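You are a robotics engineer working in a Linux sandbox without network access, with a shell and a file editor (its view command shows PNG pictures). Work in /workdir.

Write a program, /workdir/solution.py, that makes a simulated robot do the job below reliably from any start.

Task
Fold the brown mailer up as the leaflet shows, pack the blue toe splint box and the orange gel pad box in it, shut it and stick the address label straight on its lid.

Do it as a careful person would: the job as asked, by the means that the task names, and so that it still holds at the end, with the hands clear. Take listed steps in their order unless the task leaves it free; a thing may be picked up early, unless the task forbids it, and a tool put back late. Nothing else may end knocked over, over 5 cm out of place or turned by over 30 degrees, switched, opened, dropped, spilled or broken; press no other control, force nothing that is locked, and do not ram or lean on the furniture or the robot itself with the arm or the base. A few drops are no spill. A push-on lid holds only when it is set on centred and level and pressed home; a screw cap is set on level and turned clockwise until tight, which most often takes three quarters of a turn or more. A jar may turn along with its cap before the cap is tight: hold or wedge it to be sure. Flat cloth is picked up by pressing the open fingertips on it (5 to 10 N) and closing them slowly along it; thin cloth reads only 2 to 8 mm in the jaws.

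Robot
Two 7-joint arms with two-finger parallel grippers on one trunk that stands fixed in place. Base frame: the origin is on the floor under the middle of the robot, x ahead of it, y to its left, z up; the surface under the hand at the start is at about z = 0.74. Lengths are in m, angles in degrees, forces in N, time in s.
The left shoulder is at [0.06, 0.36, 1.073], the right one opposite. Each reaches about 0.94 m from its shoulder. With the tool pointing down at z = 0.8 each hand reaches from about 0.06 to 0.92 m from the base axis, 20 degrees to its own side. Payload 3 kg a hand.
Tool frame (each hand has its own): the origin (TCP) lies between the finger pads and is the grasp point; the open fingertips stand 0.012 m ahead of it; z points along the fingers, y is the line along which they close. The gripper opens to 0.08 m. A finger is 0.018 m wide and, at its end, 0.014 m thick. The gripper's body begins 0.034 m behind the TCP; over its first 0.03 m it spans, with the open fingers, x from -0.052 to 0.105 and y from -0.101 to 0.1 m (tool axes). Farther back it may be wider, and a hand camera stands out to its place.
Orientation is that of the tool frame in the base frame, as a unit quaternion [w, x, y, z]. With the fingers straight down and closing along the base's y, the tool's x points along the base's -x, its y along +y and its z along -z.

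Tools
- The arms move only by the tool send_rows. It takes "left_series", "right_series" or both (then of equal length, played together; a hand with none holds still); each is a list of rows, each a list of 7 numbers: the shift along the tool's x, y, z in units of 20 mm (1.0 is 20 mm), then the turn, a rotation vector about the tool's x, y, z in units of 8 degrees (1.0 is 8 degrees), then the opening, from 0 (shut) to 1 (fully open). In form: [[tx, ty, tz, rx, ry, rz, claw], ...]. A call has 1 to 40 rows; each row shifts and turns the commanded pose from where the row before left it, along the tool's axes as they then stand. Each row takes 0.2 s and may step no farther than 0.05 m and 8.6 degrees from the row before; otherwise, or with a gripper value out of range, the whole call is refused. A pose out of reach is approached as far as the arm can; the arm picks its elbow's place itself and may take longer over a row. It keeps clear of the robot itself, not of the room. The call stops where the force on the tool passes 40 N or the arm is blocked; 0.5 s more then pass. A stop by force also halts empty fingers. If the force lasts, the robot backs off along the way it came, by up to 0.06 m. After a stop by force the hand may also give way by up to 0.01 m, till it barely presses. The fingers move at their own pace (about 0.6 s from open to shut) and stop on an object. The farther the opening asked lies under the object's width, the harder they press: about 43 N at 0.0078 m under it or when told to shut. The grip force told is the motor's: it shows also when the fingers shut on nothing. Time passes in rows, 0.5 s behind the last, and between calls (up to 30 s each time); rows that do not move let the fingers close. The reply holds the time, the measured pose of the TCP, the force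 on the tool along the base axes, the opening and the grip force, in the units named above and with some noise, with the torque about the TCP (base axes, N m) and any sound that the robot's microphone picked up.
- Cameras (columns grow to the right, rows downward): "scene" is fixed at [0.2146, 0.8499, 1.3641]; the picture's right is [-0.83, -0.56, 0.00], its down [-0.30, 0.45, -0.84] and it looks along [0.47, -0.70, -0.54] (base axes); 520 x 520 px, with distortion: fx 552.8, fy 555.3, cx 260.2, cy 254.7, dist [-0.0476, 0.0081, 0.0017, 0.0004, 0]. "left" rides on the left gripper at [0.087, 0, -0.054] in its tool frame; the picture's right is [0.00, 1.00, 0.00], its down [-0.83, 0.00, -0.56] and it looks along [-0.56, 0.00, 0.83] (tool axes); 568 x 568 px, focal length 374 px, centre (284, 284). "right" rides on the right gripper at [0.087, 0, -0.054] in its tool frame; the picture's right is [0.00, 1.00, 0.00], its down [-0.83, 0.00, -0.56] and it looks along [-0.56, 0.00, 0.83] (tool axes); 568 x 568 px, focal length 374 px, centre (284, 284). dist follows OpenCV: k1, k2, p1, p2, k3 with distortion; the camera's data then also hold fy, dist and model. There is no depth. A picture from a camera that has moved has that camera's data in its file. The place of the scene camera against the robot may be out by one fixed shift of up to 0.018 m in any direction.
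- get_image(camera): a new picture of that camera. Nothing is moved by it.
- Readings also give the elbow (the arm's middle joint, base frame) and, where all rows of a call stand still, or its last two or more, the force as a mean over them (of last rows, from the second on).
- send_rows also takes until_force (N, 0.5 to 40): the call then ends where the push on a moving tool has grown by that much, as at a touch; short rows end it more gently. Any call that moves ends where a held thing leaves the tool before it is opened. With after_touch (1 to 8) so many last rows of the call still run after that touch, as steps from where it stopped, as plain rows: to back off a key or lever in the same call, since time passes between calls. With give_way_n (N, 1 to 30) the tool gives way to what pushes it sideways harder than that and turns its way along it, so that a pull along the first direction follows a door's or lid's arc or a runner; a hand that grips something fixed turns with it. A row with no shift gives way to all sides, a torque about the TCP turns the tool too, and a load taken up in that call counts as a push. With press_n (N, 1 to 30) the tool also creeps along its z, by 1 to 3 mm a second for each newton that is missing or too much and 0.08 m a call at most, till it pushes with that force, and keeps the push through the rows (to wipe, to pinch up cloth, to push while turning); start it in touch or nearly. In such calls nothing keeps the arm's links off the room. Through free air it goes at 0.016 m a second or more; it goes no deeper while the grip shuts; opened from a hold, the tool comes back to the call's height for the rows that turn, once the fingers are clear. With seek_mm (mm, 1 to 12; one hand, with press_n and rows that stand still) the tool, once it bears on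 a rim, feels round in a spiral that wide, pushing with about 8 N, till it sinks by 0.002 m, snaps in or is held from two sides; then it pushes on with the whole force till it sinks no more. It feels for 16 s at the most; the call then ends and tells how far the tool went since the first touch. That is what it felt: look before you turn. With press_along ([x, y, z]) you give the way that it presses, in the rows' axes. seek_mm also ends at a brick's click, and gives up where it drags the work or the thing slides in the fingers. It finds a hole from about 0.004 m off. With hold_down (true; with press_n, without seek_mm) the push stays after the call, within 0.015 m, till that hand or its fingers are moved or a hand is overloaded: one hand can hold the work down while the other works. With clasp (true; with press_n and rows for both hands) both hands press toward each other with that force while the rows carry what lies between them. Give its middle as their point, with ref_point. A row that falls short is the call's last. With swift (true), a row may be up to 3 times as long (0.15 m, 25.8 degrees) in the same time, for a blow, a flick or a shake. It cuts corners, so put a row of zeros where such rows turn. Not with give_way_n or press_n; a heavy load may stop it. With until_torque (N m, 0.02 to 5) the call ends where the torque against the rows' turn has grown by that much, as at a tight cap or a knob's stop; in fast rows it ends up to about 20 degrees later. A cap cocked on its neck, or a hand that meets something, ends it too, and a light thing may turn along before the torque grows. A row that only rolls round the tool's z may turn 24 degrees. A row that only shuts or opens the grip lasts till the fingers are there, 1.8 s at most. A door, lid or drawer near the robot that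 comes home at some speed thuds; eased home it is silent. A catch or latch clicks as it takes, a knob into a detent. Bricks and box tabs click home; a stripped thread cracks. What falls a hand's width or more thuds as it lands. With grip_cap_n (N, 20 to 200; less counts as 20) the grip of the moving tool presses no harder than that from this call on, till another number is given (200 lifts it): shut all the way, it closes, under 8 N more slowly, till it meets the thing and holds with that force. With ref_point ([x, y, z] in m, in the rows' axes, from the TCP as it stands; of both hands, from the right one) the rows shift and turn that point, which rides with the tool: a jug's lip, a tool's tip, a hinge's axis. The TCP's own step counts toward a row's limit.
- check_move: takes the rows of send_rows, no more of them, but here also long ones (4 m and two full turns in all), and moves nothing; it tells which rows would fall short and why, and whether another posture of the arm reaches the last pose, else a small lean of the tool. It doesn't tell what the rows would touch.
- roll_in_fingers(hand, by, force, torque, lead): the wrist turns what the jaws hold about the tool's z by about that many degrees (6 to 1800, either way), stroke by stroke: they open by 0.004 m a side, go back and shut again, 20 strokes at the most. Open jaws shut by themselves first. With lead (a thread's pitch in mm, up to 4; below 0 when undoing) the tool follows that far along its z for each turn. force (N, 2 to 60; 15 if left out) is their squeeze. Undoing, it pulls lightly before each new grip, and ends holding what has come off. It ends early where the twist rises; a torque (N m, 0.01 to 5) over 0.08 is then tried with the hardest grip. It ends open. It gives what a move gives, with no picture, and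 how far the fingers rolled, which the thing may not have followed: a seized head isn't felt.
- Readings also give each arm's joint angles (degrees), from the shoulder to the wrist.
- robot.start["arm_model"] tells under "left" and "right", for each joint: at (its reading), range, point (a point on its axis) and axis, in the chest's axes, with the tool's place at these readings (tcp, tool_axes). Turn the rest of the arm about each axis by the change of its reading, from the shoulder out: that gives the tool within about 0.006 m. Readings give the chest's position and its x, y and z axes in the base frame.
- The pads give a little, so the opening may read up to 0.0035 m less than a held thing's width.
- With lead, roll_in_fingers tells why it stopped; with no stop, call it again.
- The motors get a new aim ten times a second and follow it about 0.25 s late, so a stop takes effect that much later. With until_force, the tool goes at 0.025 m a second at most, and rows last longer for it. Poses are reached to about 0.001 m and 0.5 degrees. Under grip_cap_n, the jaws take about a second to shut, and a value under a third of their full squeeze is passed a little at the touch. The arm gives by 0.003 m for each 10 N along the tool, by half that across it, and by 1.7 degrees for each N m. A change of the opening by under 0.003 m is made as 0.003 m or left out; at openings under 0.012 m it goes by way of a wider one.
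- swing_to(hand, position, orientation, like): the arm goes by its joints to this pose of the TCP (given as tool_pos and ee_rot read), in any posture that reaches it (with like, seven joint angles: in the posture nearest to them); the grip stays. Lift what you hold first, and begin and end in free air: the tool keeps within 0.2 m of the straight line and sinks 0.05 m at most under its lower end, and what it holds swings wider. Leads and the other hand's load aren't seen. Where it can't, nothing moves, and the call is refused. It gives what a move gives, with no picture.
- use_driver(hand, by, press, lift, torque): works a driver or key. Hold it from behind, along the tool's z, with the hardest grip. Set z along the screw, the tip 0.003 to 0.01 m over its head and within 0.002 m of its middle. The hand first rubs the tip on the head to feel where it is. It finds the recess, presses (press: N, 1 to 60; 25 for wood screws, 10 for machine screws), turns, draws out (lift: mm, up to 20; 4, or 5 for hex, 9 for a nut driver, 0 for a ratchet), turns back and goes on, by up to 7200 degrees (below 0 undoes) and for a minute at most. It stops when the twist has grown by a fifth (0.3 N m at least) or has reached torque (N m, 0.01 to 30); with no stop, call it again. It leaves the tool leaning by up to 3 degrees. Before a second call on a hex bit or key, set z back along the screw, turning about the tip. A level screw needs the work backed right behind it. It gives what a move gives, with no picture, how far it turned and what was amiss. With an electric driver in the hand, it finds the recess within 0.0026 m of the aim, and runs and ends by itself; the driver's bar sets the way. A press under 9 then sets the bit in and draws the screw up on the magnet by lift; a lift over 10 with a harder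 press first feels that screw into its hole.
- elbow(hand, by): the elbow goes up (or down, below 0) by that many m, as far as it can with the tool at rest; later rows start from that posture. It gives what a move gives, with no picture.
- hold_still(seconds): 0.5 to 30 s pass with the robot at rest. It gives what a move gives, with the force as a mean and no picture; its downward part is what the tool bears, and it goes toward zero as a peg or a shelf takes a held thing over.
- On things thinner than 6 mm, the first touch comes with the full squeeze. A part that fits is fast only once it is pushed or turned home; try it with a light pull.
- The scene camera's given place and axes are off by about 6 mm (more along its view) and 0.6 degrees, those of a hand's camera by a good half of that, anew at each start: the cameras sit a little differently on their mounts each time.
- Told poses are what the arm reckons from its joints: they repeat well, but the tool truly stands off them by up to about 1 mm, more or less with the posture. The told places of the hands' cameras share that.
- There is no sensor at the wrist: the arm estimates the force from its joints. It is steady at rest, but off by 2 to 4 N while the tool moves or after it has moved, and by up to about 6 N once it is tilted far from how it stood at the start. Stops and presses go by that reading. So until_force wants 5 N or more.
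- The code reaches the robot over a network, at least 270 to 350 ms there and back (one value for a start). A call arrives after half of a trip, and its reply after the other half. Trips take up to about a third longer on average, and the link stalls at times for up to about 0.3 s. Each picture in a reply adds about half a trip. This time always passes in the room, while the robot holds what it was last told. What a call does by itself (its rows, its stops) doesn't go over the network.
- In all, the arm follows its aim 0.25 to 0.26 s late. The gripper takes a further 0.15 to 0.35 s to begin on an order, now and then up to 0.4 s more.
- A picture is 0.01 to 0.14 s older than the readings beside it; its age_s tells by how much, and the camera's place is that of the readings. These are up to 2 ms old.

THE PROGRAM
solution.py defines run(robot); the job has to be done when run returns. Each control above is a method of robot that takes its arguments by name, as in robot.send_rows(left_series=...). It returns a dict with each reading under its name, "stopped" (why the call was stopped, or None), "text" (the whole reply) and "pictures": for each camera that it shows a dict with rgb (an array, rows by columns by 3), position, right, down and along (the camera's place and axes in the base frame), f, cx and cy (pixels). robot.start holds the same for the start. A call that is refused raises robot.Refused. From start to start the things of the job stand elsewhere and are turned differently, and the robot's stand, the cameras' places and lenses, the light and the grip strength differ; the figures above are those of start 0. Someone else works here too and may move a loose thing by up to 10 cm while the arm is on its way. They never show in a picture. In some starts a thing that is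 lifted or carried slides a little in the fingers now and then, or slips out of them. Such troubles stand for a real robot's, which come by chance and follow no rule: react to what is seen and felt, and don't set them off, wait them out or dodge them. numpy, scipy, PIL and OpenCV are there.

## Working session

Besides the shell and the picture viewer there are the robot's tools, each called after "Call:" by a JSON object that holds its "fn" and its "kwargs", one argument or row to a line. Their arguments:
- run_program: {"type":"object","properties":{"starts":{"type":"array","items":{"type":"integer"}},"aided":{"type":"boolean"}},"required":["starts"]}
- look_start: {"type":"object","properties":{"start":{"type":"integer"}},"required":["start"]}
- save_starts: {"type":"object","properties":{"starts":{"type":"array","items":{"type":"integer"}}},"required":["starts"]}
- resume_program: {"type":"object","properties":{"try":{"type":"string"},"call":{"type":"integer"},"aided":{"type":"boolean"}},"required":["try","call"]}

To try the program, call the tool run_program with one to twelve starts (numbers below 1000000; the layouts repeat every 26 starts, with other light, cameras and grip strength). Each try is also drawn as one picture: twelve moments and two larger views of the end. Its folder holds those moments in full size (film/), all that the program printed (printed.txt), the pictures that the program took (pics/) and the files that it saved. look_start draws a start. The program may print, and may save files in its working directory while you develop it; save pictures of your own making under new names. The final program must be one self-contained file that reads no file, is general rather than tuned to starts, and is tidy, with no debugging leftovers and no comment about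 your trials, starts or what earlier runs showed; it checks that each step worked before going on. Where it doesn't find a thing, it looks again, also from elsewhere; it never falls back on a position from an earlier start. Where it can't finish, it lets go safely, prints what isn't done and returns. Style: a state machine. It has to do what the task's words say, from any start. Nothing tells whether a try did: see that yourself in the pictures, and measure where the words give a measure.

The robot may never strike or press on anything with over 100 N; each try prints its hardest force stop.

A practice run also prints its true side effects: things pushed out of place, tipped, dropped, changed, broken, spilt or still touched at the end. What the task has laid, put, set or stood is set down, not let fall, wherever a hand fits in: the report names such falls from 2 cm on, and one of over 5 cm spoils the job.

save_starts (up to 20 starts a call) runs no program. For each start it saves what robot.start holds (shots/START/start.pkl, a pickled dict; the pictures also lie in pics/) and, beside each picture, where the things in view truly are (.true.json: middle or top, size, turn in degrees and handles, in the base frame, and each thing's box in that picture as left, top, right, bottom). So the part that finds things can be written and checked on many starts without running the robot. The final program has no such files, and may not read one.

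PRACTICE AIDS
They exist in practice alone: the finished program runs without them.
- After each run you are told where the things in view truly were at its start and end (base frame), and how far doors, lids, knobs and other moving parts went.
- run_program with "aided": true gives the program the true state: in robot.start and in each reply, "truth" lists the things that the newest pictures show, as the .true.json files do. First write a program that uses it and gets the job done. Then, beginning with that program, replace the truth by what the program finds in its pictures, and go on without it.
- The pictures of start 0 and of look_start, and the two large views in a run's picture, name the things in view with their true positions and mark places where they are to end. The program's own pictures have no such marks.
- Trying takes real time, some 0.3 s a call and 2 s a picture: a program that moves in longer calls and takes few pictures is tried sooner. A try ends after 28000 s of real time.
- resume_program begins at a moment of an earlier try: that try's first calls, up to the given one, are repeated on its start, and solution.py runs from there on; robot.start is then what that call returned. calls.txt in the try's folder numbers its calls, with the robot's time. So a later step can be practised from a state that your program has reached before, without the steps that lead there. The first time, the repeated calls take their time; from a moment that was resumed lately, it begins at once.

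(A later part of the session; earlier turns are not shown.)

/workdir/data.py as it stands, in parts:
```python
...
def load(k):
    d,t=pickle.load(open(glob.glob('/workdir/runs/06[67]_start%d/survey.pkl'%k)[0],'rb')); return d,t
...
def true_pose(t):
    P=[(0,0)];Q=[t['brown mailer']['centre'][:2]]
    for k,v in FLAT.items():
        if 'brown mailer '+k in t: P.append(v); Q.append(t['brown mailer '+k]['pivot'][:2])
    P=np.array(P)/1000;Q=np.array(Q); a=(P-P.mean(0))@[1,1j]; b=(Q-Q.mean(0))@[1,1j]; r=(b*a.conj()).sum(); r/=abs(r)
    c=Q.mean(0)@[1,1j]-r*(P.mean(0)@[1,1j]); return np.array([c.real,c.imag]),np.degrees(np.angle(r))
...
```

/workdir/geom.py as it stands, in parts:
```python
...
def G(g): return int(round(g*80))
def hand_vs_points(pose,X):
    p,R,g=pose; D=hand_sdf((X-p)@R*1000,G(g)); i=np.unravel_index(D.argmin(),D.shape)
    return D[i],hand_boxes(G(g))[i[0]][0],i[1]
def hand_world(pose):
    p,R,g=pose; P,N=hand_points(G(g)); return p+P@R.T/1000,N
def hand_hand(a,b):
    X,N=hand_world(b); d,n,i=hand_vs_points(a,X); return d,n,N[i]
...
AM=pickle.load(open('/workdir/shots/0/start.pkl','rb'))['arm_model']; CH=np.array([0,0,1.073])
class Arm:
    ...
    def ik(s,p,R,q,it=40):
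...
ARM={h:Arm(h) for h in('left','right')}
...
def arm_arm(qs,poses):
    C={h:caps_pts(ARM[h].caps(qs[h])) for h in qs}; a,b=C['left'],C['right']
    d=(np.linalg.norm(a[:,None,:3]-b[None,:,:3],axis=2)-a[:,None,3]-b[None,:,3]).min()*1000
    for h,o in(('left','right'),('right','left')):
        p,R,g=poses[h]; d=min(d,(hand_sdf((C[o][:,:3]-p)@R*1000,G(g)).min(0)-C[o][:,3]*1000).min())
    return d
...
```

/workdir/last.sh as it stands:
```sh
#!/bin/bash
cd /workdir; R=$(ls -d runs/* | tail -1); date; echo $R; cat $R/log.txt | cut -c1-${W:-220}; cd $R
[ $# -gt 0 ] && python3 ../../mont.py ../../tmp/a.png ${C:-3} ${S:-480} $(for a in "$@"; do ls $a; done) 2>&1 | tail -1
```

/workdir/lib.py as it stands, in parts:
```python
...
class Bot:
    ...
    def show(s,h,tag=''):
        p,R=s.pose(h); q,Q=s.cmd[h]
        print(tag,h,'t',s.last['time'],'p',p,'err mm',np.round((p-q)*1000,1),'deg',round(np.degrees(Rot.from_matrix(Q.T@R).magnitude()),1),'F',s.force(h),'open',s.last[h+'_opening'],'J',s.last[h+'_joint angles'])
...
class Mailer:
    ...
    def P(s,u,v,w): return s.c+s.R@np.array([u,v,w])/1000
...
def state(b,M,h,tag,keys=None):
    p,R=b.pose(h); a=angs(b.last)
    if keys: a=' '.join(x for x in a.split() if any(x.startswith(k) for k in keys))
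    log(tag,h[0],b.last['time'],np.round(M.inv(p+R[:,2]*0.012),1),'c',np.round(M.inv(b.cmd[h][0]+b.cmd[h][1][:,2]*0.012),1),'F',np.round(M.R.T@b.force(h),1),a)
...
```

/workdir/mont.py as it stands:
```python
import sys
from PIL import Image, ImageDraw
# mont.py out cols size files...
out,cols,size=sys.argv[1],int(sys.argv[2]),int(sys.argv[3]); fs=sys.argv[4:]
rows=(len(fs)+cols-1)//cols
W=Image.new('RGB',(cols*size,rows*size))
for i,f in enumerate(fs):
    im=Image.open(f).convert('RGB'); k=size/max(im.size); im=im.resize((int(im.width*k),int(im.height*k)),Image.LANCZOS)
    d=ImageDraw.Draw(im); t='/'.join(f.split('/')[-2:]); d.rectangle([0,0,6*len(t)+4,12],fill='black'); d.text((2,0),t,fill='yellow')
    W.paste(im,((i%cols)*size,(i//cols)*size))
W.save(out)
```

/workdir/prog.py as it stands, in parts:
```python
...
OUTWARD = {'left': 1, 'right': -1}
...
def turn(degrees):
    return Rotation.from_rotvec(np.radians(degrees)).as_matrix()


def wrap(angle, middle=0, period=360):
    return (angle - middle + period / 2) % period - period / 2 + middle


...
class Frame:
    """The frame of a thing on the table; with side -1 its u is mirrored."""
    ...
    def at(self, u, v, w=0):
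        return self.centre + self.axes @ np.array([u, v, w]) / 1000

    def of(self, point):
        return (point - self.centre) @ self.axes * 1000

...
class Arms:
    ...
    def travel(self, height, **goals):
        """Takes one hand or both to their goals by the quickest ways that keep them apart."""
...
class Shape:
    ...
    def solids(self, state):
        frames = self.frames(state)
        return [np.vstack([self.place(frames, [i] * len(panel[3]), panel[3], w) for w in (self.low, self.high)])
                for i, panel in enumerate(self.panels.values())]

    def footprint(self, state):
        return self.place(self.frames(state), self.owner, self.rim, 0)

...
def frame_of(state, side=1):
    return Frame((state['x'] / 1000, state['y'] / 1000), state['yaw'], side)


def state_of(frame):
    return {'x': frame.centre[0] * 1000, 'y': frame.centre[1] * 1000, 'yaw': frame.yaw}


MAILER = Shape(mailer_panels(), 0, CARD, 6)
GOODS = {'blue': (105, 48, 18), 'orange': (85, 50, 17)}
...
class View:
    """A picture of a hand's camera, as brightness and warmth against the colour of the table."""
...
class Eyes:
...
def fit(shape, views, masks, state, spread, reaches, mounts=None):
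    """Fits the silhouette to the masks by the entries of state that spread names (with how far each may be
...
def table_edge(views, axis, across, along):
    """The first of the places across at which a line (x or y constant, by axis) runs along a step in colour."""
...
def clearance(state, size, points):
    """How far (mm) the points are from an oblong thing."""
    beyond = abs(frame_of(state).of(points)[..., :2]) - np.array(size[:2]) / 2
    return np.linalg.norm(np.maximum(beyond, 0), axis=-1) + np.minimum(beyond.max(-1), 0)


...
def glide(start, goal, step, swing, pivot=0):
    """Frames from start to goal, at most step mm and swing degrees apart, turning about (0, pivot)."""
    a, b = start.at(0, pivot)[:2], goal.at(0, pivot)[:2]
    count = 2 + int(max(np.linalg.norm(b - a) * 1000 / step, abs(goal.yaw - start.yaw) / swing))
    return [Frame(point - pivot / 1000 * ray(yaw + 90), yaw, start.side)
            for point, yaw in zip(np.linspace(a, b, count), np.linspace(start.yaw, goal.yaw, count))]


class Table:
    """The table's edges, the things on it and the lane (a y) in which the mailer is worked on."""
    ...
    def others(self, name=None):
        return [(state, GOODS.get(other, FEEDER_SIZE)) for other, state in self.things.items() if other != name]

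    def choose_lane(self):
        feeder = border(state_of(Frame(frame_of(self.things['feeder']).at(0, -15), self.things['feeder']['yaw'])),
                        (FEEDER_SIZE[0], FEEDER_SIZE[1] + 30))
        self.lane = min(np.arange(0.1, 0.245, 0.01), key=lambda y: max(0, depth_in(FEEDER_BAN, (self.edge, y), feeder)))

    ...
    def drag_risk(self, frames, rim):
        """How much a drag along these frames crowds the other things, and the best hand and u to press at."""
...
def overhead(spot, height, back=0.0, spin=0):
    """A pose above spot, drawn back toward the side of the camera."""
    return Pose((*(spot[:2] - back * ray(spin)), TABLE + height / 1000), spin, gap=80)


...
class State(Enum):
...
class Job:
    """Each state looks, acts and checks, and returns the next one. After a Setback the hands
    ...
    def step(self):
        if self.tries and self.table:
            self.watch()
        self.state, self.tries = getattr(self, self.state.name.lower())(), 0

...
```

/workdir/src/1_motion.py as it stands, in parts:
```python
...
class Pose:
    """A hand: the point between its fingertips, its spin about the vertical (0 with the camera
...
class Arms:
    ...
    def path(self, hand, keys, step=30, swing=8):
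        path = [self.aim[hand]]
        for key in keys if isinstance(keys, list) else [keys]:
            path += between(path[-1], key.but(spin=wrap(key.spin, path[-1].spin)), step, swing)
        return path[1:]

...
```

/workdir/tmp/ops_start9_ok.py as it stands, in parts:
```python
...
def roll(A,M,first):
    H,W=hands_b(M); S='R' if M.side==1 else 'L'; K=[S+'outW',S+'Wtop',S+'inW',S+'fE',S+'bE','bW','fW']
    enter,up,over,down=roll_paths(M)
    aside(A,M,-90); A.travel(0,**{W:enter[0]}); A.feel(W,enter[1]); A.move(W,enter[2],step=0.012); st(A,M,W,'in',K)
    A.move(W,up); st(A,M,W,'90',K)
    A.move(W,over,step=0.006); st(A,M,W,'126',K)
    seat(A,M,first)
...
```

```bash
cd /workdir && cat > dev.py <<'E'
"""development harness: logs, snapshots and resumes for prog.py"""
import numpy as np, cv2, pickle, glob, os, time, traceback, builtins
import prog as P
np.set_printoptions(precision=1,suppress=True,linewidth=200)
def log(*a,f='log.txt'):
    with open(f,'a') as o: builtins.print(*a,file=o)
def trace(*a): log(*a,f='trace.txt')
def both(*a): log(*a); trace('##',*a)
NAMES={'front wall':'front','back wall':'back','lid':'lid','tuck flap':'tuck'}
for s,n in ((1,'right'),(-1,'left')):
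    for a,b in (('front ear','front ear'),('back ear','back ear'),('lid wing','wing'),('outer wall','outer'),('wall top','top'),('inner wall','inner')): NAMES[n+' '+a]=(b,s)
def short(k): return k if isinstance(k,str) else ('R' if k[1]>0 else 'L')+''.join(w[:3] if i else w[0] if ' ' in k[0] else w for i,w in enumerate(k[0].split()))
GOOD={'blue':'blue toe splint box','orange':'orange gel pad box'}
class Proxy:
    def __init__(s,robot):
        s.r=robot; s.start=robot.start; s.Refused=robot.Refused; s.truth={}; s.age={}; s.t=robot.start.get('time',0); s.shown={}; s.take(robot.start); s.job=None; s.n=0
    def take(s,r):
        s.t=r.get('time',s.t)
        for t in r.get('truth') or []: s.truth[t['name']]=t; s.age[t['name']]=s.t
    def angles(s): return {k:s.truth['brown mailer '+n]['now'] for n,k in NAMES.items() if 'brown mailer '+n in s.truth}
    def pose(s):
        m=s.truth.get('brown mailer'); return m and (m['centre'][0]*1000,m['centre'][1]*1000,m['yaw'],m['tilt'])
    def call(s,name,**kw):
        r=getattr(s.r,name)(**kw); s.take(r); s.n+=1
        if name in('send_rows','hold_still'):
            o='%6.1f %s'%(s.t,'wait' if name=='hold_still' else '')
            fr=s.job and s.job.mailer and P.frame_of(s.job.mailer)
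            for h in P.HANDS:
                if h+'_series' in kw or name=='hold_still' and np.linalg.norm(r[h+'_force'])>4:
                    w,x,y,z=r[h+'_ee_rot']; tip=np.array(r[h+'_tool_pos'])+0.012*P.Rotation.from_quat([x,y,z,w]).as_matrix()[:,2]; F=np.array(r[h+'_force'])
                    if fr: tip=fr.of(tip); F=F@fr.axes
                    else: tip=tip*1000
                    o+=' %s%d (%.0f %.0f %.0f) F(%.0f %.0f %.0f) g%.1f'%(h[0].upper(),len(kw.get(h+'_series',())),*tip,*F,r[h+'_opening']*1000)
            a=s.angles()
            for k,v in a.items():
                if abs(v-s.shown.get(k,0))>=1.5: o+=' %s=%.0f'%(short(k),v); s.shown[k]=v
            p=s.pose()
            if p and p!=s.shown.get('p'): o+=' M(%.0f %.0f %.0f t%.0f)'%p; s.shown['p']=p
            trace(o)
            for l in r['text'].split('\n'):
                if not l.startswith(('left_','right_','chest','time','stopped: None','stops so','left joints','right joints')) and l.strip(): both('  %.0f TEXT'%s.t,l[:220])
        if name=='check_move': trace('check',r['text'][:150])
        return r
    def __getattr__(s,name):
        if name.startswith('__'): raise AttributeError(name)
        return lambda **kw: s.call(name,**kw)
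def install(R):
    os.makedirs('views',exist_ok=True); os.makedirs('snap',exist_ok=True); count=[0]; init=P.View.__init__
    def view(self,eyes,hand,picture,solids):
        init(self,eyes,hand,picture,solids); count[0]+=1; self.id=count[0]
        pickle.dump((hand,{**picture,'rgb':cv2.imencode('.png',picture['rgb'])[1]},solids,dict(eyes.mount),dict(eyes.white),dict(R.truth),{k:R.t-v for k,v in R.age.items()}),open('views/%03d.pkl'%self.id,'wb'))
    P.View.__init__=view
    shares=[]; fit=P.fit
    def fit2(*a,**k):
        r=fit(*a,**k); shares.append(r[1]); return r
    P.fit=fit2
    def err(s,t,m=360): return 'NONE' if not s else '(%.0f %.0f %.1f)'%(s['x'],s['y'],s['yaw']) if not t else 'e(%.1f %.1f %.1f)'%(s['x']-t['centre'][0]*1000,s['y']-t['centre'][1]*1000,P.wrap(s['yaw']-t['yaw'],0,m))
    def ids(views): return ','.join(v.hand[0]+str(v.id) for v in views)
    def wrapfn(name,show):
        f=getattr(P,name)
        def g(views,*a):
            del shares[:]; t0=time.process_time(); r=f(views,*a)
            with open('looks.pkl','ab') as o: pickle.dump((name,[v.id for v in views],a,r),o)
            both('  %.0f %s %s q%s %.1fs'%(R.t,name[:5] if name[0]=='t' else name[5:],ids(views),'/'.join('%.2f'%q for q in shares[-3:]),time.process_time()-t0),show(r,*a)); return r
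        setattr(P,name,g)
    def mailer(r,state,fresh):
        if not r: return 'NONE'
        a=R.angles(); old=lambda k:'?' if R.t-R.age['brown mailer '+[n for n in NAMES if NAMES[n]==k][0]]>4 else ''
        return '(%.0f %.0f %.1f) '%(r['x'],r['y'],P.wrap(r['yaw']))+(err(r,R.truth['brown mailer']) if R.truth else '')+''.join(' %s %.0f/%s'%(short(k),r[k],'%.0f%s'%(a[k],old(k)) if k in a else '-') for k in r if k in fresh or k in a and abs(a[k]-r[k])>8 and not old(k))
    wrapfn('track_mailer',mailer)
    wrapfn('find_good',lambda r,n,*a:n+' '+err(r,R.truth.get(GOOD[n]),180))
    wrapfn('find_label',lambda r,*a:err(r,R.truth.get('address label')))
    wrapfn('find_feeder',lambda r,*a:err(r,None))
    P.print=lambda *a: (both('%.0f PRINT'%R.t,*a),builtins.print(*a))
def snapshot(job,name):
    a=job.arms; r=a.robot; a.robot=None; a.reply={k:v for k,v in a.reply.items() if k not in('pictures',)}
    pickle.dump((job,r.t,r.truth,r.age),open('snap/%s.pkl'%name,'wb')); a.robot=r
class Stop(BaseException): pass
def run(robot,resume=None,until=None,setup=None,tries=None):
    R=Proxy(robot); install(R); t0=time.time()
    if tries: P.TRIES=tries
    if resume:
        job,t,truth,age=pickle.load(open(glob.glob('/workdir/runs/%s*/snap/%s.pkl'%tuple(resume))[0],'rb')); job.arms.robot=R; R.truth={**truth,**R.truth}; R.age={**age,**R.age}
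        both('resumed',t,R.t)
    else: job=P.Job(R)
    R.job=job; step=P.Job.step
    def step2(self):
        name=self.state.name+(str(self.tries) if self.tries else ''); snapshot(self,name)
        both('== %s t%.1f real %.0f'%(name,R.t,time.time()-t0),'edge %.3f left %.3f lane %.2f'%(self.table.edge,self.table.left,self.table.lane) if name=='CLEAR' else '')
        if self.state.name==until: raise Stop
        step(self)
    P.Job.step=step2
    try:
        if setup: setup(job,R)
        job.run()
    except Stop: pass
    except Exception: both(traceback.format_exc()[-900:])
    both('END t%.1f real %.0f'%(R.t,time.time()-t0),' '.join('%s=%.0f'%(short(k),v) for k,v in R.angles().items()))
E
cat > mock.py <<'E'
"""runs prog.Job offline on a perfect robot, with the expected states in place of vision, and checks clearances"""
import sys, numpy as np, pickle, time, prog as P, geom as G
from data import load,true_pose
class Refused(Exception): pass
class Robot:
    Refused=Refused
    def __init__(s,k,check=True):
        s.start=pickle.load(open('/workdir/shots/0/start.pkl','rb')); s.p={};s.R={};s.g={};s.t=0;s.check=check; s.q={h:G.ARM[h].q0.copy() for h in P.HANDS}; s.job=None; s.worst={}
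        for h in P.HANDS:
            w,x,y,z=s.start[h+'_ee_rot']; s.p[h]=np.array(s.start[h+'_tool_pos']); s.R[h]=P.Rotation.from_quat([x,y,z,w]).as_matrix(); s.g[h]=1
    def reply(s):
        r={'stopped':None,'heard':'click','text':'every row is in reach','time':s.t}
        for h in P.HANDS:
            q=P.Rotation.from_matrix(s.R[h]).as_quat(); r[h+'_ee_rot']=[q[3],*q[:3]]; r[h+'_tool_pos']=s.p[h].copy(); st=s.job.state.name
            tip=(s.p[h]+0.012*s.R[h][:,2])[2]; r[h+'_force']=[0,0,max(0,(0.743-tip)*3000) if h in s.job.arms.bearing and st!='LABEL' else 12*(tip<0.805 and st=='LABEL')]
            r[h+'_opening']=max(s.g[h]*.08,.047 if h=='left' and st in('CLEAR','PACK_BLUE','PACK_ORANGE') else .009 if st=='SHUT' and abs(s.R[h][2,2])<.8 else .003)
        return r
    def note(s,key,v,info):
        key=(s.job.state.name,key)
        if v<s.worst.get(key,(1e9,))[0]: s.worst[key]=(round(float(v)),info,round(s.t))
    def send_rows(s,left_series=None,right_series=None,**kw):
        S={'left':left_series,'right':right_series}; n=len(left_series or right_series); assert 0<n<=40
        for i in range(n):
            for h,rows in S.items():
                if rows:
                    r=np.array(rows[i]); assert np.linalg.norm(r[:3])*.02<=.05 and np.linalg.norm(r[3:6])*8<=8.6,(s.job.state,r)
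                    s.p[h]=s.p[h]+s.R[h]@r[:3]*.02; s.R[h]=s.R[h]@P.turn(r[3:6]*8); s.g[h]=r[6]
                    if s.check:
                        s.q[h],e=G.ARM[h].ik(s.p[h],s.R[h],s.q[h],14)
                        if e>3: s.note('reach '+h,-e,np.round(s.p[h],2))
            s.t+=.2
            if s.check and (i%2 or i==n-1):
                po={h:(s.p[h],s.R[h],s.g[h]) for h in P.HANDS}
                d=G.arm_arm(s.q,po)
                if d<15: s.note('AA',d,'')
                if np.linalg.norm(s.p['left']-s.p['right'])<.3:
                    d,a,b=G.hand_hand(po['left'],po['right'])
                    if d<15: s.note('HH',d,a+'/'+b)
                if s.job.table:
                    for h in P.HANDS:
                        if S[h] and s.p[h][2]<1.0:
                            X,N=G.hand_world(po[h]); X=X[::3]; N=N[::3]
                            for name,st in s.job.table.things.items():
                                size=P.GOODS.get(name,P.FEEDER_SIZE)
                                if name!='feeder' and (s.job.taken_at or s.job.state.name in('SHUT','LABEL') or s.job.state.name[:4] in('PACK','CLEA')): continue
                                d=np.maximum(P.clearance(st,size,X),(X[:,2]-.74)*1000-size[2])
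                                if d.min()<12: s.note(h+' '+name,d.min(),N[d.argmin()])
                            if s.job.mailer.get('back'):
                                pts=np.vstack([np.linspace(a,b,8) for sol,nm in zip(P.MAILER.solids(s.job.mailer),P.MAILER.panels) if nm in('lid','tuck') or nm[0]=='wing' for a,b in zip(sol,np.roll(sol,1,0))])
                                d,nm,_=G.hand_vs_points(po[h],pts)
                                if d<8 and not(h=='left' and s.job.state.name in('BACK_WALL','SHUT','LABEL')): s.note(h+' lid',d,nm)
        s.t+=.9; return s.reply()
    def hold_still(s,seconds): s.t+=seconds+.4; return s.reply()
    def check_move(s,**k): return s.reply()
def go(k,check=True):
    d,t=load(k); c,yaw=true_pose(t); R=Robot(k,check); J=P.Job(R); R.job=J; st=lambda n:{'x':t[n]['centre'][0]*1000,'y':t[n]['centre'][1]*1000,'yaw':t[n]['yaw']}
    L=st('address label'); pics=[0]
    def views(self,hands=P.HANDS): pics[0]+=len(hands); R.t+=.5*len(hands); return [None]*len(hands)
    P.Eyes.views=views; P.track_mailer=lambda v,s,f:dict(s); P.find_good=lambda v,n,*a:dict(J.table.things[n]); P.find_feeder=lambda *a:J.table.things['feeder']; P.find_label=lambda *a:L
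    J.mailer={'x':c[0]*1000,'y':c[1]*1000,'yaw':yaw}; T=J.table=P.Table(.45 if k in(3,4,8,10) else .4,LEFT[k])
    T.things={'blue':st('blue toe splint box'),'orange':st('orange gel pad box'),'feeder':P.state_of(P.Frame(P.frame_of(L).at(0,48),L['yaw']))}; T.choose_lane(); J.state=P.State.CLEAR
    J.arms.travel(200,**{h:P.overhead(np.array([.68,c[1]+.15*s]),200,spin=-150*s) for h,s in P.OUTWARD.items()}); R.worst={}
    plan=P.Table.plan_drag; legs=[]
    def plan2(m,g):
        t0=time.time(); r=plan(T,m,g); fr=P.glide(P.frame_of(m),r[0],20,6,50); rim=P.MAILER.footprint(m); rim=P.frame_of(m).of(rim)
        cl=min(P.clearance(s,z,f.centre+rim@f.axes.T/1000).min() for f in fr for s,z in T.others())
        legs.append('%s%d>(%.0f %.0f)%+.0f c%.0f r%.0f %.1fs'%(r[1][0],r[2],(r[0].centre[0]-T.edge)*1000,(r[0].centre[1]-T.lane)*1000,r[0].yaw-m['yaw'],cl,T.drag_risk(fr,rim)[0],time.time()-t0)); return r
    T.plan_drag=plan2; before=dict(T.things); J.run()
    print(k,'lane %.2f t %.0f pics %d'%(T.lane,R.t,pics[0]),{n:'%.0f,%.0f'%(s['x']-before[n]['x'],s['y']-before[n]['y']) for n,s in T.things.items() if s!=before[n]},' | '.join(legs))
    for key,v in R.worst.items(): print('    ',*key,*v)
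try: LEFT=pickle.load(open('tmp/left.pkl','rb'))
except Exception:
    import v8; LEFT={}
    for k in range(13):
        V,t,E=v8.views(k); e=.45 if k in(3,4,8,10) else .4; LEFT[k]=P.table_edge([V[8]],1,np.arange(.5,.95,.002),np.arange(e+.03,e+.6,.004))
    pickle.dump(LEFT,open('tmp/left.pkl','wb'))
if __name__=='__main__':
    for k in sys.argv[2:]: go(int(k),sys.argv[1]=='1')
E
time python3 mock.py 0 0 1 2 3 4 5 6 7 8 9 10 11 12 2>&1 | grep -v "^The mailer is packed" | cut -c1-330
```

```text
0 lane 0.10 t 768 pics 47 {'orange': '-37,94'} l0>(155 0)+10 c23 r34 0.3s | l124>(32 0)-90 c71 r0 0.0s
1 lane 0.10 t 772 pics 46 {} l0>(85 108)+0 c101 r152 0.3s | l0>(155 0)-107 c104 r0 0.0s | l0>(155 0)-7 c104 r0 0.0s | l124>(32 0)-90 c97 r0 0.0s
2 lane 0.10 t 786 pics 48 {'blue': '6,46'} l0>(155 0)-165 c93 r6 0.0s | l0>(155 0)-64 c102 r0 0.0s | l124>(32 0)-90 c74 r0 0.0s
3 lane 0.10 t 804 pics 51 {'blue': '60,136', 'orange': '21,106'} l0>(155 0)+150 c89 r38 0.3s | l0>(155 0)+50 c92 r0 0.0s | l124>(32 0)-90 c87 r0 0.0s
4 lane 0.10 t 812 pics 51 {'blue': '-6,283', 'orange': '-12,141'} l0>(155 0)+171 c61 r22 0.3s | l0>(155 0)+71 c89 r0 0.0s | l124>(32 0)-90 c82 r0 0.0s
5 lane 0.10 t 805 pics 51 {'blue': '-7,101', 'orange': '7,38'} l0>(155 0)-144 c57 r0 0.0s | l0>(155 0)-44 c88 r0 0.0s | l124>(32 0)-90 c74 r0 0.0s
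6 lane 0.10 t 784 pics 50 {'blue': '69,174', 'orange': '2,46'} l0>(155 0)-5 c55 r71 0.4s | l124>(32 0)-90 c88 r0 0.0s
7 lane 0.11 t 804 pics 51 {'blue': '57,64', 'orange': '4,171'} l0>(93 -50)+0 c88 r146 0.3s | l0>(155 0)+98 c84 r0 0.0s | l124>(32 0)-90 c79 r0 0.0s
8 lane 0.10 t 802 pics 51 {'blue': '22,46', 'orange': '-36,126'} l0>(155 0)-103 c41 r0 0.0s | l0>(155 0)-4 c94 r0 0.0s | l124>(32 0)-90 c69 r0 0.0s
9 lane 0.10 t 802 pics 50 {'blue': '11,8'} l124>(51 52)+0 c55 r29 0.3s | l124>(155 0)+171 c68 r0 0.0s | l0>(155 0)+71 c83 r0 0.0s | l124>(32 0)-90 c83 r0 0.0s
10 lane 0.14 t 809 pics 51 {'blue': '15,82', 'orange': '-9,98'} l0>(155 0)+175 c31 r0 0.0s | l0>(155 0)+75 c60 r0 0.0s | l124>(32 0)-90 c61 r0 0.0s
11 lane 0.10 t 760 pics 47 {'orange': '20,81'} l0>(155 0)+3 c84 r0 0.0s | l124>(32 0)-90 c82 r0 0.0s
12 lane 0.10 t 804 pics 51 {'blue': '-1,108', 'orange': '26,42'} l0>(89 -49)+44 c64 r199 0.3s | l0>(155 0)+102 c97 r0 0.0s | l124>(32 0)-88 c74 r0 0.0s
real	0m19.362s
user	0m19.193s
sys	0m0.282s
```

```bash
cd /workdir && (time python3 mock.py 1 9 0 4 7 2>&1 | grep -v "^The mailer is packed" | cut -c1-130) > tmp/m1.txt 2>&1 & cd /workdir; python3 mock.py 1 10 3 1 6 2>&1 | grep -v "^The mailer is packed" | cut -c1-130; wait; cat tmp/m1.txt
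```

```text
10 lane 0.14 t 809 pics 51 {'blue': '15,82', 'orange': '-9,98'} l0>(155 0)+175 c31 r0 0.0s | l0>(155 0)+75 c60 r0 0.0s | l124>(32 
     BACK_WALL AA 7  230
     FRONT_WALL left lid 5 block 291
     FRONT_WALL AA -19  304
     FRONT_WALL HH 10 cam/body 335
     LEFT_EARS HH 10 body/block 370
     RIGHT_EARS HH 10 block/body 430
     PACK_BLUE right lid -21 body 576
     PACK_BLUE left lid 5 fing+ 607
     PACK_ORANGE left lid 6 fing+ 636
     SHUT right lid -32 wrist 655
     SHUT reach right -525 [ 0.57 -0.14  1.02] 719
     LABEL reach right -819 [0.57 0.11 0.89] 761
     LABEL AA -75  768
     LABEL HH 11 block/body 757
     LABEL right lid 4 pad+ 772
3 lane 0.10 t 804 pics 51 {'blue': '60,136', 'orange': '21,106'} l0>(155 0)+150 c89 r38 0.3s | l0>(155 0)+50 c92 r0 0.0s | l124>(3
     BACK_WALL AA -6  221
     FRONT_WALL left lid 5 block 282
     FRONT_WALL AA -17  296
     FRONT_WALL HH 10 cam/body 327
     LEFT_EARS AA 7  362
     LEFT_EARS HH 10 body/block 362
     RIGHT_EARS HH 10 block/body 422
     PACK_BLUE right lid -21 body 568
     PACK_BLUE left lid 5 fing+ 601
     PACK_ORANGE left lid 6 fing+ 631
     SHUT right lid -32 wrist 649
     LABEL reach right -42 [ 0.68 -0.39  0.91] 728
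     LABEL HH 11 block/body 752
     LABEL right lid 4 pad+ 767
1 lane 0.10 t 772 pics 46 {} l0>(85 108)+0 c101 r152 0.3s | l0>(155 0)-107 c104 r0 0.0s | l0>(155 0)-7 c104 r0 0.0s | l124>(32 0)-
     WINGS AA 3  99
     BACK_WALL AA -15  191
     FRONT_WALL reach left -14 [0.49 0.1  0.94] 249
     FRONT_WALL left lid 5 block 252
     FRONT_WALL AA -22  266
     FRONT_WALL HH 10 cam/body 297
     LEFT_EARS AA -16  332
     LEFT_EARS HH 10 body/block 332
     RIGHT_EARS AA 14  376
     RIGHT_EARS HH 10 block/body 393
     LEFT_WALL AA 14  485
     PACK_BLUE right lid -21 body 538
     PACK_BLUE left lid 5 fing+ 567
     PACK_ORANGE left lid 6 fing+ 597
     SHUT right lid -32 wrist 616
     LABEL HH 11 block/body 719
     LABEL right lid 4 pad+ 735
6 lane 0.10 t 784 pics 50 {'blue': '69,174', 'orange': '2,46'} l0>(155 0)-5 c55 r71 0.3s | l124>(32 0)-90 c88 r0 0.0s
     WINGS AA 3  110
     BACK_WALL AA -15  202
     FRONT_WALL reach left -14 [0.49 0.1  0.94] 260
     FRONT_WALL left lid 5 block 263
     FRONT_WALL AA -22  277
     FRONT_WALL HH 10 cam/body 308
     LEFT_EARS AA -16  343
     LEFT_EARS HH 10 body/block 343
     RIGHT_EARS AA 14  386
     RIGHT_EARS HH 10 block/body 403
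     LEFT_WALL AA 14  495
     PACK_BLUE right lid -21 body 549
     PACK_BLUE left lid 5 fing+ 579
     PACK_ORANGE left lid 6 fing+ 611
     SHUT right lid -32 wrist 629
     LABEL reach right -55 [ 0.67 -0.37  0.91] 707
     LABEL HH 11 block/body 732
     LABEL right lid 4 pad+ 747
9 lane 0.10 t 802 pics 50 {'blue': '11,8'} l124>(51 52)+0 c55 r29 0.3s | l124>(155 0)+171 c68 r0 0.0s | l0>(155 0)+71 c83 r0 0.0s 
     WINGS AA 3  125
     BACK_WALL AA -15  217
     FRONT_WALL reach left -14 [0.49 0.1  0.94] 275
     FRONT_WALL left lid 5 block 278
     FRONT_WALL AA -22  292
     FRONT_WALL HH 10 cam/body 323
     LEFT_EARS AA -16  358
     LEFT_EARS HH 10 body/block 358
     RIGHT_EARS AA 14  401
     RIGHT_EARS HH 10 block/body 418
     LEFT_WALL AA 14  510
     PACK_BLUE right lid -21 body 564
     PACK_BLUE left lid 5 fing+ 596
     PACK_ORANGE left lid 6 fing+ 629
     SHUT right lid -32 wrist 647
     LABEL reach right -44 [ 0.66 -0.23  0.91] 726
     LABEL HH 11 block/body 750
     LABEL right lid 4 pad+ 765
0 lane 0.10 t 768 pics 47 {'orange': '-37,94'} l0>(155 0)+10 c23 r34 0.3s | l124>(32 0)-90 c71 r0 0.0s
     WINGS AA 3  90
     TUCK left orange 12 body 137
     BACK_WALL AA -15  182
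     FRONT_WALL reach left -14 [0.49 0.1  0.94] 240
     FRONT_WALL left lid 5 block 243
     FRONT_WALL AA -22  257
     FRONT_WALL HH 10 cam/body 288
     LEFT_EARS AA -16  323
     LEFT_EARS HH 10 body/block 323
     RIGHT_EARS AA 14  367
     RIGHT_EARS HH 10 block/body 384
     LEFT_WALL AA 14  476
     PACK_BLUE right lid -21 body 529
     PACK_BLUE left lid 5 fing+ 564
     PACK_ORANGE left lid 6 fing+ 594
     SHUT right lid -32 wrist 613
     LABEL reach right -11 [ 0.69 -0.11  0.91] 688
     LABEL HH 11 block/body 716
     LABEL right lid 4 pad+ 731
4 lane 0.10 t 812 pics 51 {'blue': '-6,283', 'orange': '-12,141'} l0>(155 0)+171 c61 r22 0.3s | l0>(155 0)+71 c89 r0 0.0s | l124>(
     BACK_WALL AA -6  229
     FRONT_WALL left lid 5 block 290
     FRONT_WALL AA -17  304
     FRONT_WALL HH 10 cam/body 302
     LEFT_EARS AA 7  370
     LEFT_EARS HH 10 body/block 370
     RIGHT_EARS HH 10 block/body 430
     PACK_BLUE right lid -21 body 576
     PACK_BLUE left lid 5 fing+ 608
     PACK_ORANGE left lid 6 fing+ 638
     SHUT right lid -32 wrist 656
     LABEL HH 11 block/body 760
     LABEL right lid 4 pad+ 775
7 lane 0.11 t 804 pics 51 {'blue': '57,64', 'orange': '4,171'} l0>(93 -50)+0 c88 r146 0.3s | l0>(155 0)+98 c84 r0 0.0s | l124>(32 
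     WINGS AA 5  128
     BACK_WALL AA -12  221
     FRONT_WALL reach left -11 [0.49 0.11 0.91] 279
     FRONT_WALL left lid 5 block 282
     FRONT_WALL AA -22  296
     FRONT_WALL HH 10 cam/body 327
     LEFT_EARS AA -11  362
     LEFT_EARS HH 10 body/block 362
     RIGHT_EARS HH 10 block/body 422
     PACK_BLUE right lid -21 body 568
     PACK_BLUE left lid 5 fing+ 600
     PACK_ORANGE left lid 6 fing+ 630
     SHUT right lid -32 wrist 648
     LABEL HH 11 block/body 752
     LABEL right lid 4 pad+ 767

real	0m31.486s
user	0m31.148s
sys	0m0.091s
```

```bash
cd /workdir && cat > solution.py <<'E'
import sys; sys.path.insert(0,'/workdir')
import dev
def run(robot): dev.run(robot,tries=2)
E
```

```text
(no output)
```

Call:
{"fn": "run_program", "kwargs": {
  "starts": [9],
  "aided": true
}}

```text
start 9: the program ran to its end; ended at 94 s after 54 calls; force stops 2, the hardest at 40 N; side effects: none; picture: runs/068_start9/film.png
truly, at the start (base frame, m): brown mailer middle [0.536, 0.162, 0.741], turned -81.0 degrees; blue toe splint box middle [0.604, 0.457, 0.749], turned 46.0 degrees; brown mailer inside top [0.54, 0.163, 0.743], turned -81.0 degrees; orange gel pad box middle [0.804, 0.395, 0.748], turned 15.0 degrees; address label middle [0.719, -0.194, 0.815], turned -58.0 degrees; brown mailer left inner wall middle [0.507, 0.351, 0.741], turned to 0.0 degrees (shut 90.0, open 0.0); brown mailer left wall top middle [0.512, 0.318, 0.741], turned to 0.0 degrees (shut 90.0, open 0.0); brown mailer left outer wall middle [0.517, 0.285, 0.741], turned to -0.0 degrees (shut 90.0, open 0.0); brown mailer left back ear middle [0.603, 0.289, 0.741], turned to 0.0 degrees (shut 90.0, open 0.0); brown mailer left front ear middle [0.434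, 0.263, 0.741], turned to -0.0 degrees (shut 90.0, open 0.0); brown mailer right inner wall middle [0.565, -0.027, 0.741], turned to 0.0 degrees (shut 90.0, open 0.0); brown mailer right wall top middle [0.56, 0.006, 0.741], turned to 0.0 degrees (shut 90.0, open 0.0); brown mailer right outer wall middle [0.555, 0.04, 0.741], turned to -0.0 degrees (shut 90.0, open 0.0); brown mailer right back ear middle [0.638, 0.062, 0.741], turned to 0.0 degrees (shut 90.0, open 0.0); brown mailer left lid wing middle [0.691, 0.292, 0.741], turned to 0.0 degrees (shut 90.0, open 0.0); label feeder middle [0.755, -0.172, 0.777], turned -58.0 degrees
truly, at the end (base frame, m): brown mailer middle [0.464, 0.15, 0.742], turned -85.0 degrees; blue toe splint box middle [0.616, 0.461, 0.749], turned 180.0 degrees; brown mailer inside top [0.468, 0.151, 0.743], turned -85.0 degrees; orange gel pad box middle [0.804, 0.395, 0.748], turned 15.0 degrees; address label middle [0.719, -0.194, 0.815], turned -58.0 degrees; brown mailer back wall middle [0.551, 0.158, 0.741], turned to -0.0 degrees (shut 90.0, open 0.0); brown mailer front wall middle [0.378, 0.143, 0.742], turned to 0.0 degrees (shut 90.0, open 0.0); brown mailer right outer wall middle [0.475, 0.027, 0.742], turned to 0.0 degrees (shut 90.0, open 0.0); brown mailer left outer wall middle [0.453, 0.274, 0.742], turned to 0.0 degrees (shut 90.0, open 0.0); brown mailer right back ear middle [0.56, 0.044, 0.742], turned to 0.0 degrees (shut 90.0, open 0.0); brown mailer left back ear middle [0.539, 0.272, 0.742], turned to 0.0 degrees (shut 90.0, open 0.0); brown mailer right front ear middle [0.389, 0.028, 0.742], turned to 0.0 degrees (shut 90.0, open 0.0); brown mailer left front ear middle [0.369, 0.257, 0.742], turned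 to 0.0 degrees (shut 90.0, open 0.0); brown mailer right wall top middle [0.478, -0.007, 0.742], turned to -0.0 degrees (shut 90.0, open 0.0); brown mailer left wall top middle [0.45, 0.308, 0.742], turned to 0.0 degrees (shut 90.0, open 0.0); brown mailer lid middle [0.636, 0.166, 0.741], turned to 0.0 degrees (shut 90.0, open 0.0)
truly, parts that move: brown mailer left inner wall turns from 90 (shut) to 0 (open) degrees: 0 at the start, 0 to 0 on the way, 0 at the end; brown mailer left wall top turns from 90 (shut) to 0 (open) degrees: 0 at the start, 0 to 0 on the way, 0 at the end; brown mailer left outer wall turns from 90 (shut) to 0 (open) degrees: -0 at the start, -0 to -0 on the way, 0 at the end; brown mailer left back ear turns from 90 (shut) to 0 (open) degrees: 0 at the start, 0 to 0 on the way, 0 at the end; brown mailer left front ear turns from 90 (shut) to 0 (open) degrees: -0 at the start, -0 to -0 on the way, 0 at the end; brown mailer right inner wall turns from 90 (shut) to 0 (open) degrees: 0 at the start, 0 to 0.1 on the way, 0 at the end; brown mailer right wall top turns from 90 (shut) to 0 (open) degrees: 0 at the start, -0.1 to 0 on the way, -0 at the end; brown mailer right outer wall turns from 90 (shut) to 0 (open) degrees: -0 at the start, -0 to -0 on the way, 0 at the end
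Could not crease the wings of the lid: a hand was stopped: stopped in row 2 (left hand): the force on the tool passed its limit at 40 N (th.
Could not crease the wings of the lid: a hand was stopped: stopped in row 3 (left hand): the force on the tool passed its limit at 40 N (th.
Not done: crease the wings of the lid; crease the tuck flap; raise the back wall; raise the front wall; fold the left ears in; fold the right ears in; roll the right wall in; roll the left wall in; pack the toe splint box; pack the gel pad box; shut the lid; stick the label on.
```

```bash
cd /workdir && ./last.sh
```

```text
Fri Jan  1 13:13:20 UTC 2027
runs/068_start9
== SURVEY t0.0 real 0 
  18 good l1,l3 q0.89 0.1s blue e(0.8 -2.5 -0.3)
  18 good l1,l3 q0.71 0.1s orange e(-7.9 -3.8 -0.2)
  18 feeder r2,r4 q0.51/0.78 0.1s (756 -171 -58.3)
== CLEAR t18.1 real 20 edge 0.402 left 0.696 lane 0.10
  22 good l9 q0.86 0.0s blue e(0.6 0.5 0.2)
  24 good l10 q0.42 0.0s blue e(0.6 1.6 -0.3)
  43 good l11 q0.87 0.0s blue e(2.1 0.9 -1.3)
== WINGS t43.3 real 44 
  51 track r12 q0.80 0.1s (538 162 -81.3) e(2.1 -0.1 -0.3)
  56 track r13 q0.99 0.1s (465 152 -85.4) e(1.3 0.3 -0.4)
  63 track r14 q0.99 0.1s (465 152 -85.4) e(1.3 -0.2 -0.4)
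  65 TEXT stopped in row 2 (left hand): the force on the tool passed its limit at 40 N (the readings are from after the stop); the commanded pose is now the measured one
65 PRINT Could not crease the wings of the lid: a hand was stopped: stopped in row 2 (left hand): the force on the tool passed its limit at 40 N (th.
== WINGS1 t72.3 real 85 
  76 track l15,r16 q0.99 0.1s (466 152 -85.4) e(1.5 0.5 -0.4)
  84 track r17 q1.00 0.1s (465 151 -85.3) e(1.5 0.3 -0.3)
  86 TEXT stopped in row 3 (left hand): the force on the tool passed its limit at 40 N (the readings are from after the stop); the commanded pose is now the measured one
86 PRINT Could not crease the wings of the lid: a hand was stopped: stopped in row 3 (left hand): the force on the tool passed its limit at 40 N (th.
94 PRINT Not done: crease the wings of the lid; crease the tuck flap; raise the back wall; raise the front wall; fold the left ears in; fold the right ears in; roll the right wall in; roll the left wall in; pack the toe 
END t93.6 real 107 front=0 back=-0 lid=0 tuck=-0 Rfear=0 Rbear=0 Rwing=0 Router=0 Rtop=-0 Rinner=0 Lfear=0 Lbear=0 Lwing=0 Louter=0 Ltop=0 Linner=0
```

```bash
cd /workdir && sed -n '/WINGS t43/,$p' runs/068_start9/trace.txt | cut -c1-200 | head -40; head -30 runs/068_start9/calls.txt | tr '\n' ';'
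```

```text
## == WINGS t43.3 real 44 
  48.2  L15 (124 2 10) F(-1 1 1) g80.1 R15 (343 -88 270) F(0 -0 1) g80.1
  49.6  L3 (125 3 3) F(-3 -1 13) g79.9
  50.6  L1 (125 3 3) F(-5 -3 20) g79.9
##   51 track r12 q0.80 0.1s (538 162 -81.3) e(2.1 -0.1 -0.3)
  55.2  L15 (124 -80 3) F(-0 8 16) g80.1 M(466 151 -85 t0)
  56.5  L2 (125 -0 23) F(1 1 1) g80.1 M(464 152 -85 t0)
##   56 track r13 q0.99 0.1s (465 152 -85.4) e(1.3 0.3 -0.4)
  60.2  L11 (0 -0 10) F(1 1 0) g80.1 R11 (299 21 270) F(-0 -1 1) g80.1
  61.6  L3 (-0 0 3) F(-2 -2 15) g79.6
  62.7  L1 (-0 0 3) F(-3 -3 21) g79.6
##   63 track r14 q0.99 0.1s (465 152 -85.4) e(1.3 -0.2 -0.4)
  64.6  L40 (0 1 3) F(-1 2 0) g80.1 M(464 151 -85 t0)
##   65 TEXT stopped in row 2 (left hand): the force on the tool passed its limit at 40 N (the readings are from after the stop); the commanded pose is now the measured one
## 65 PRINT Could not crease the wings of the lid: a hand was stopped: stopped in row 2 (left hand): the force on the tool passed its limit at 40 N (th.
  65.6  R1 (299 21 270) F(-0 -1 1) g80.1
  66.9  R2 (299 21 270) F(-0 -1 1) g80.1
  68.0  L1 (0 1 3) F(-1 2 2) g80.1
  72.3  L17 (0 0 200) F(0 1 1) g80.1
## == WINGS1 t72.3 real 85 
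  76.0  L14 (-219 68 271) F(1 1 1) g80.1 R14 (219 33 270) F(-0 -0 1) g80.1
##   76 track l15,r16 q0.99 0.1s (466 152 -85.4) e(1.5 0.5 -0.4)
  81.3  L16 (-0 -1 9) F(-0 1 2) g80.1 R16 (298 21 270) F(-1 -2 0) g80.1
  82.8  L3 (1 -1 3) F(-2 -4 20) g79.9
  83.9  L1 (1 -1 3) F(-3 -4 23) g79.9
##   84 track r17 q1.00 0.1s (465 151 -85.3) e(1.5 0.3 -0.3)
  85.9  L40 (2 -0 4) F(-0 1 0) g80.1 M(464 150 -85 t0)
##   86 TEXT stopped in row 3 (left hand): the force on the tool passed its limit at 40 N (the readings are from after the stop); the commanded pose is now the measured one
## 86 PRINT Could not crease the wings of the lid: a hand was stopped: stopped in row 3 (left hand): the force on the tool passed its limit at 40 N (th.
  87.0  R1 (298 21 270) F(-1 -2 1) g80.1
  88.3  R2 (298 21 270) F(-1 -2 1) g80.1
  89.3  L1 (2 0 4) F(0 2 1) g80.1
  93.6  L17 (2 1 201) F(-0 2 0) g80.1
## 94 PRINT Not done: crease the wings of the lid; crease the tuck flap; raise the back wall; raise the front wall; fold the left ears in; fold the right ears in; roll the right wall in; roll the left
## END t93.6 real 107 front=0 back=-0 lid=0 tuck=-0 Rfear=0 Rbear=0 Rwing=0 Router=0 Rtop=-0 Rinner=0 Lfear=0 Lbear=0 Lwing=0 Louter=0 Ltop=0 Linner=0
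1 2.1 s send_rows;2 2.5 s get_image;3 3.0 s get_image;4 5.7 s send_rows;5 6.1 s get_image;6 6.6 s get_image;7 14.5 s send_rows;8 14.8 s get_image;9 15.4 s get_image;10 18.1 s send_rows;11 18.4 s get_image;12 19.0 s get_image;13 21.7 s send_rows;14 22.0 s get_image;15 24.2 s send_rows;16 24.5 s get_image;17 27.3 s send_rows;18 29.9 s send_rows;19 31.2 s send_rows;20 35.5 s send_rows;21 36.5 s send_rows;22 38.3 s send_rows;23 39.8 s send_rows;24 41.3 s send_rows;25 43.3 s send_rows;26 43.7 s get_image;27 48.2 s send_rows;28 49.6 s send_rows;29 50.6 s send_rows;30 51.1 s get_image;
```

```bash
cd /workdir && python3 - <<'E'
import geom as G, numpy as np, prog as P
for h in G.ARM: print(h,G.AM[h]['range'],G.AM[h]['at'])
for h,xy in (('left',(.465,.15)),('left',(.555,.1)),('left',(.68,.4)),('right',(.5,0.1)),('right',(.6,-.1))):
  for sg in (1,-1):
    q=G.ARM[h].q0.copy(); o=[]
    for s in range(0,260,10):
        p=P.Pose((*xy,.743),sg*s); q,e=G.ARM[h].ik(p.tcp,p.axes,q)
        if s%50==0 or e>1: o.append('%d:%s'%(sg*s,np.round(np.degrees(q))[[0,2,4,6]]))
        if e>1: break
    print(h,xy,*o)
E
```

```text
left [[-164.0, 164.0], [-99.0, 99.0], [-164.0, 164.0], [6.0, 174.0], [-164.0, 164.0], [-33.0, 179.0], [-209.0, 119.0]] [2.87, -31.56, 1.21, 152.44, 0.81, 59.14, 3.6]
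right [[-164.0, 164.0], [-99.0, 99.0], [-164.0, 164.0], [6.0, 174.0], [-164.0, 164.0], [-33.0, 179.0], [-209.0, 119.0]] [14.74, 18.5, 4.95, 100.08, -1.89, 61.43, 20.39]
left (0.465, 0.15) 0:[ 18.   7. -14.  38.] 50:[31. -2.  5. 74.] 100:[ 61. -26.  46.  94.] 150:[102. -64.  86. 119.]
left (0.465, 0.15) 0:[ 18.   7. -14.  38.] -50:[  7.  15. -29.  -1.] -100:[ -3.  23. -41. -42.] -150:[-11.  30. -51. -86.] -200:[ -18.   36.  -57. -132.] -250:[ -25.   43.  -64. -178.]
left (0.555, 0.1) 0:[ 18.   8. -12.  36.] 50:[31. -2.  4. 75.] 100:[ 63. -32.  44.  98.] 140:[ 92. -65.  82. 119.]
left (0.555, 0.1) 0:[ 18.   8. -12.  36.] -50:[  9.  17. -24.  -5.] -100:[  0.  25. -35. -48.] -150:[ -7.  31. -43. -93.] -200:[ -12.   37.  -50. -139.] -250:[ -19.   44.  -58. -185.]
left (0.68, 0.4) 0:[-2. -1.  2. -5.] 50:[  7. -11.  14.  37.] 100:[ 17. -20.  27.  79.] 150:[ 48. -57.  70. 108.] 170:[ 54. -67.  81. 119.]
left (0.68, 0.4) 0:[-2. -1.  2. -5.] -50:[-12.   8. -11. -47.] -100:[-20.  16. -22. -90.] -150:[ -28.   24.  -31. -134.] -200:[ -36.   33.  -42. -178.] -250:[ -61.   66.  -80. -209.]
right (0.5, 0.1) 0:[ 38.   8. -10.  53.] 50:[ 30.  16. -21.  10.] 100:[ 23.  24. -30. -35.] 150:[ 17.  30. -38. -80.] 200:[  13.   35.  -44. -127.] 250:[   8.   41.  -51. -174.]
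right (0.5, 0.1) 0:[ 38.   8. -10.  53.] -50:[52. -6.  7. 92.] -100:[ 96. -57.  70. 109.] -120:[102. -67.  81. 119.]
right (0.6, -0.1) 0:[21.  4. -6. 30.] 50:[ 12.  13. -18. -12.] 100:[  3.  21. -29. -55.] 150:[  -4.   28.  -37. -100.] 200:[  -9.   34.  -45. -146.] 250:[ -17.   43.  -55. -190.]
right (0.6, -0.1) 0:[21.  4. -6. 30.] -50:[32. -6.  8. 70.] -100:[ 58. -32.  42.  99.] -140:[ 85. -66.  81. 119.]
```

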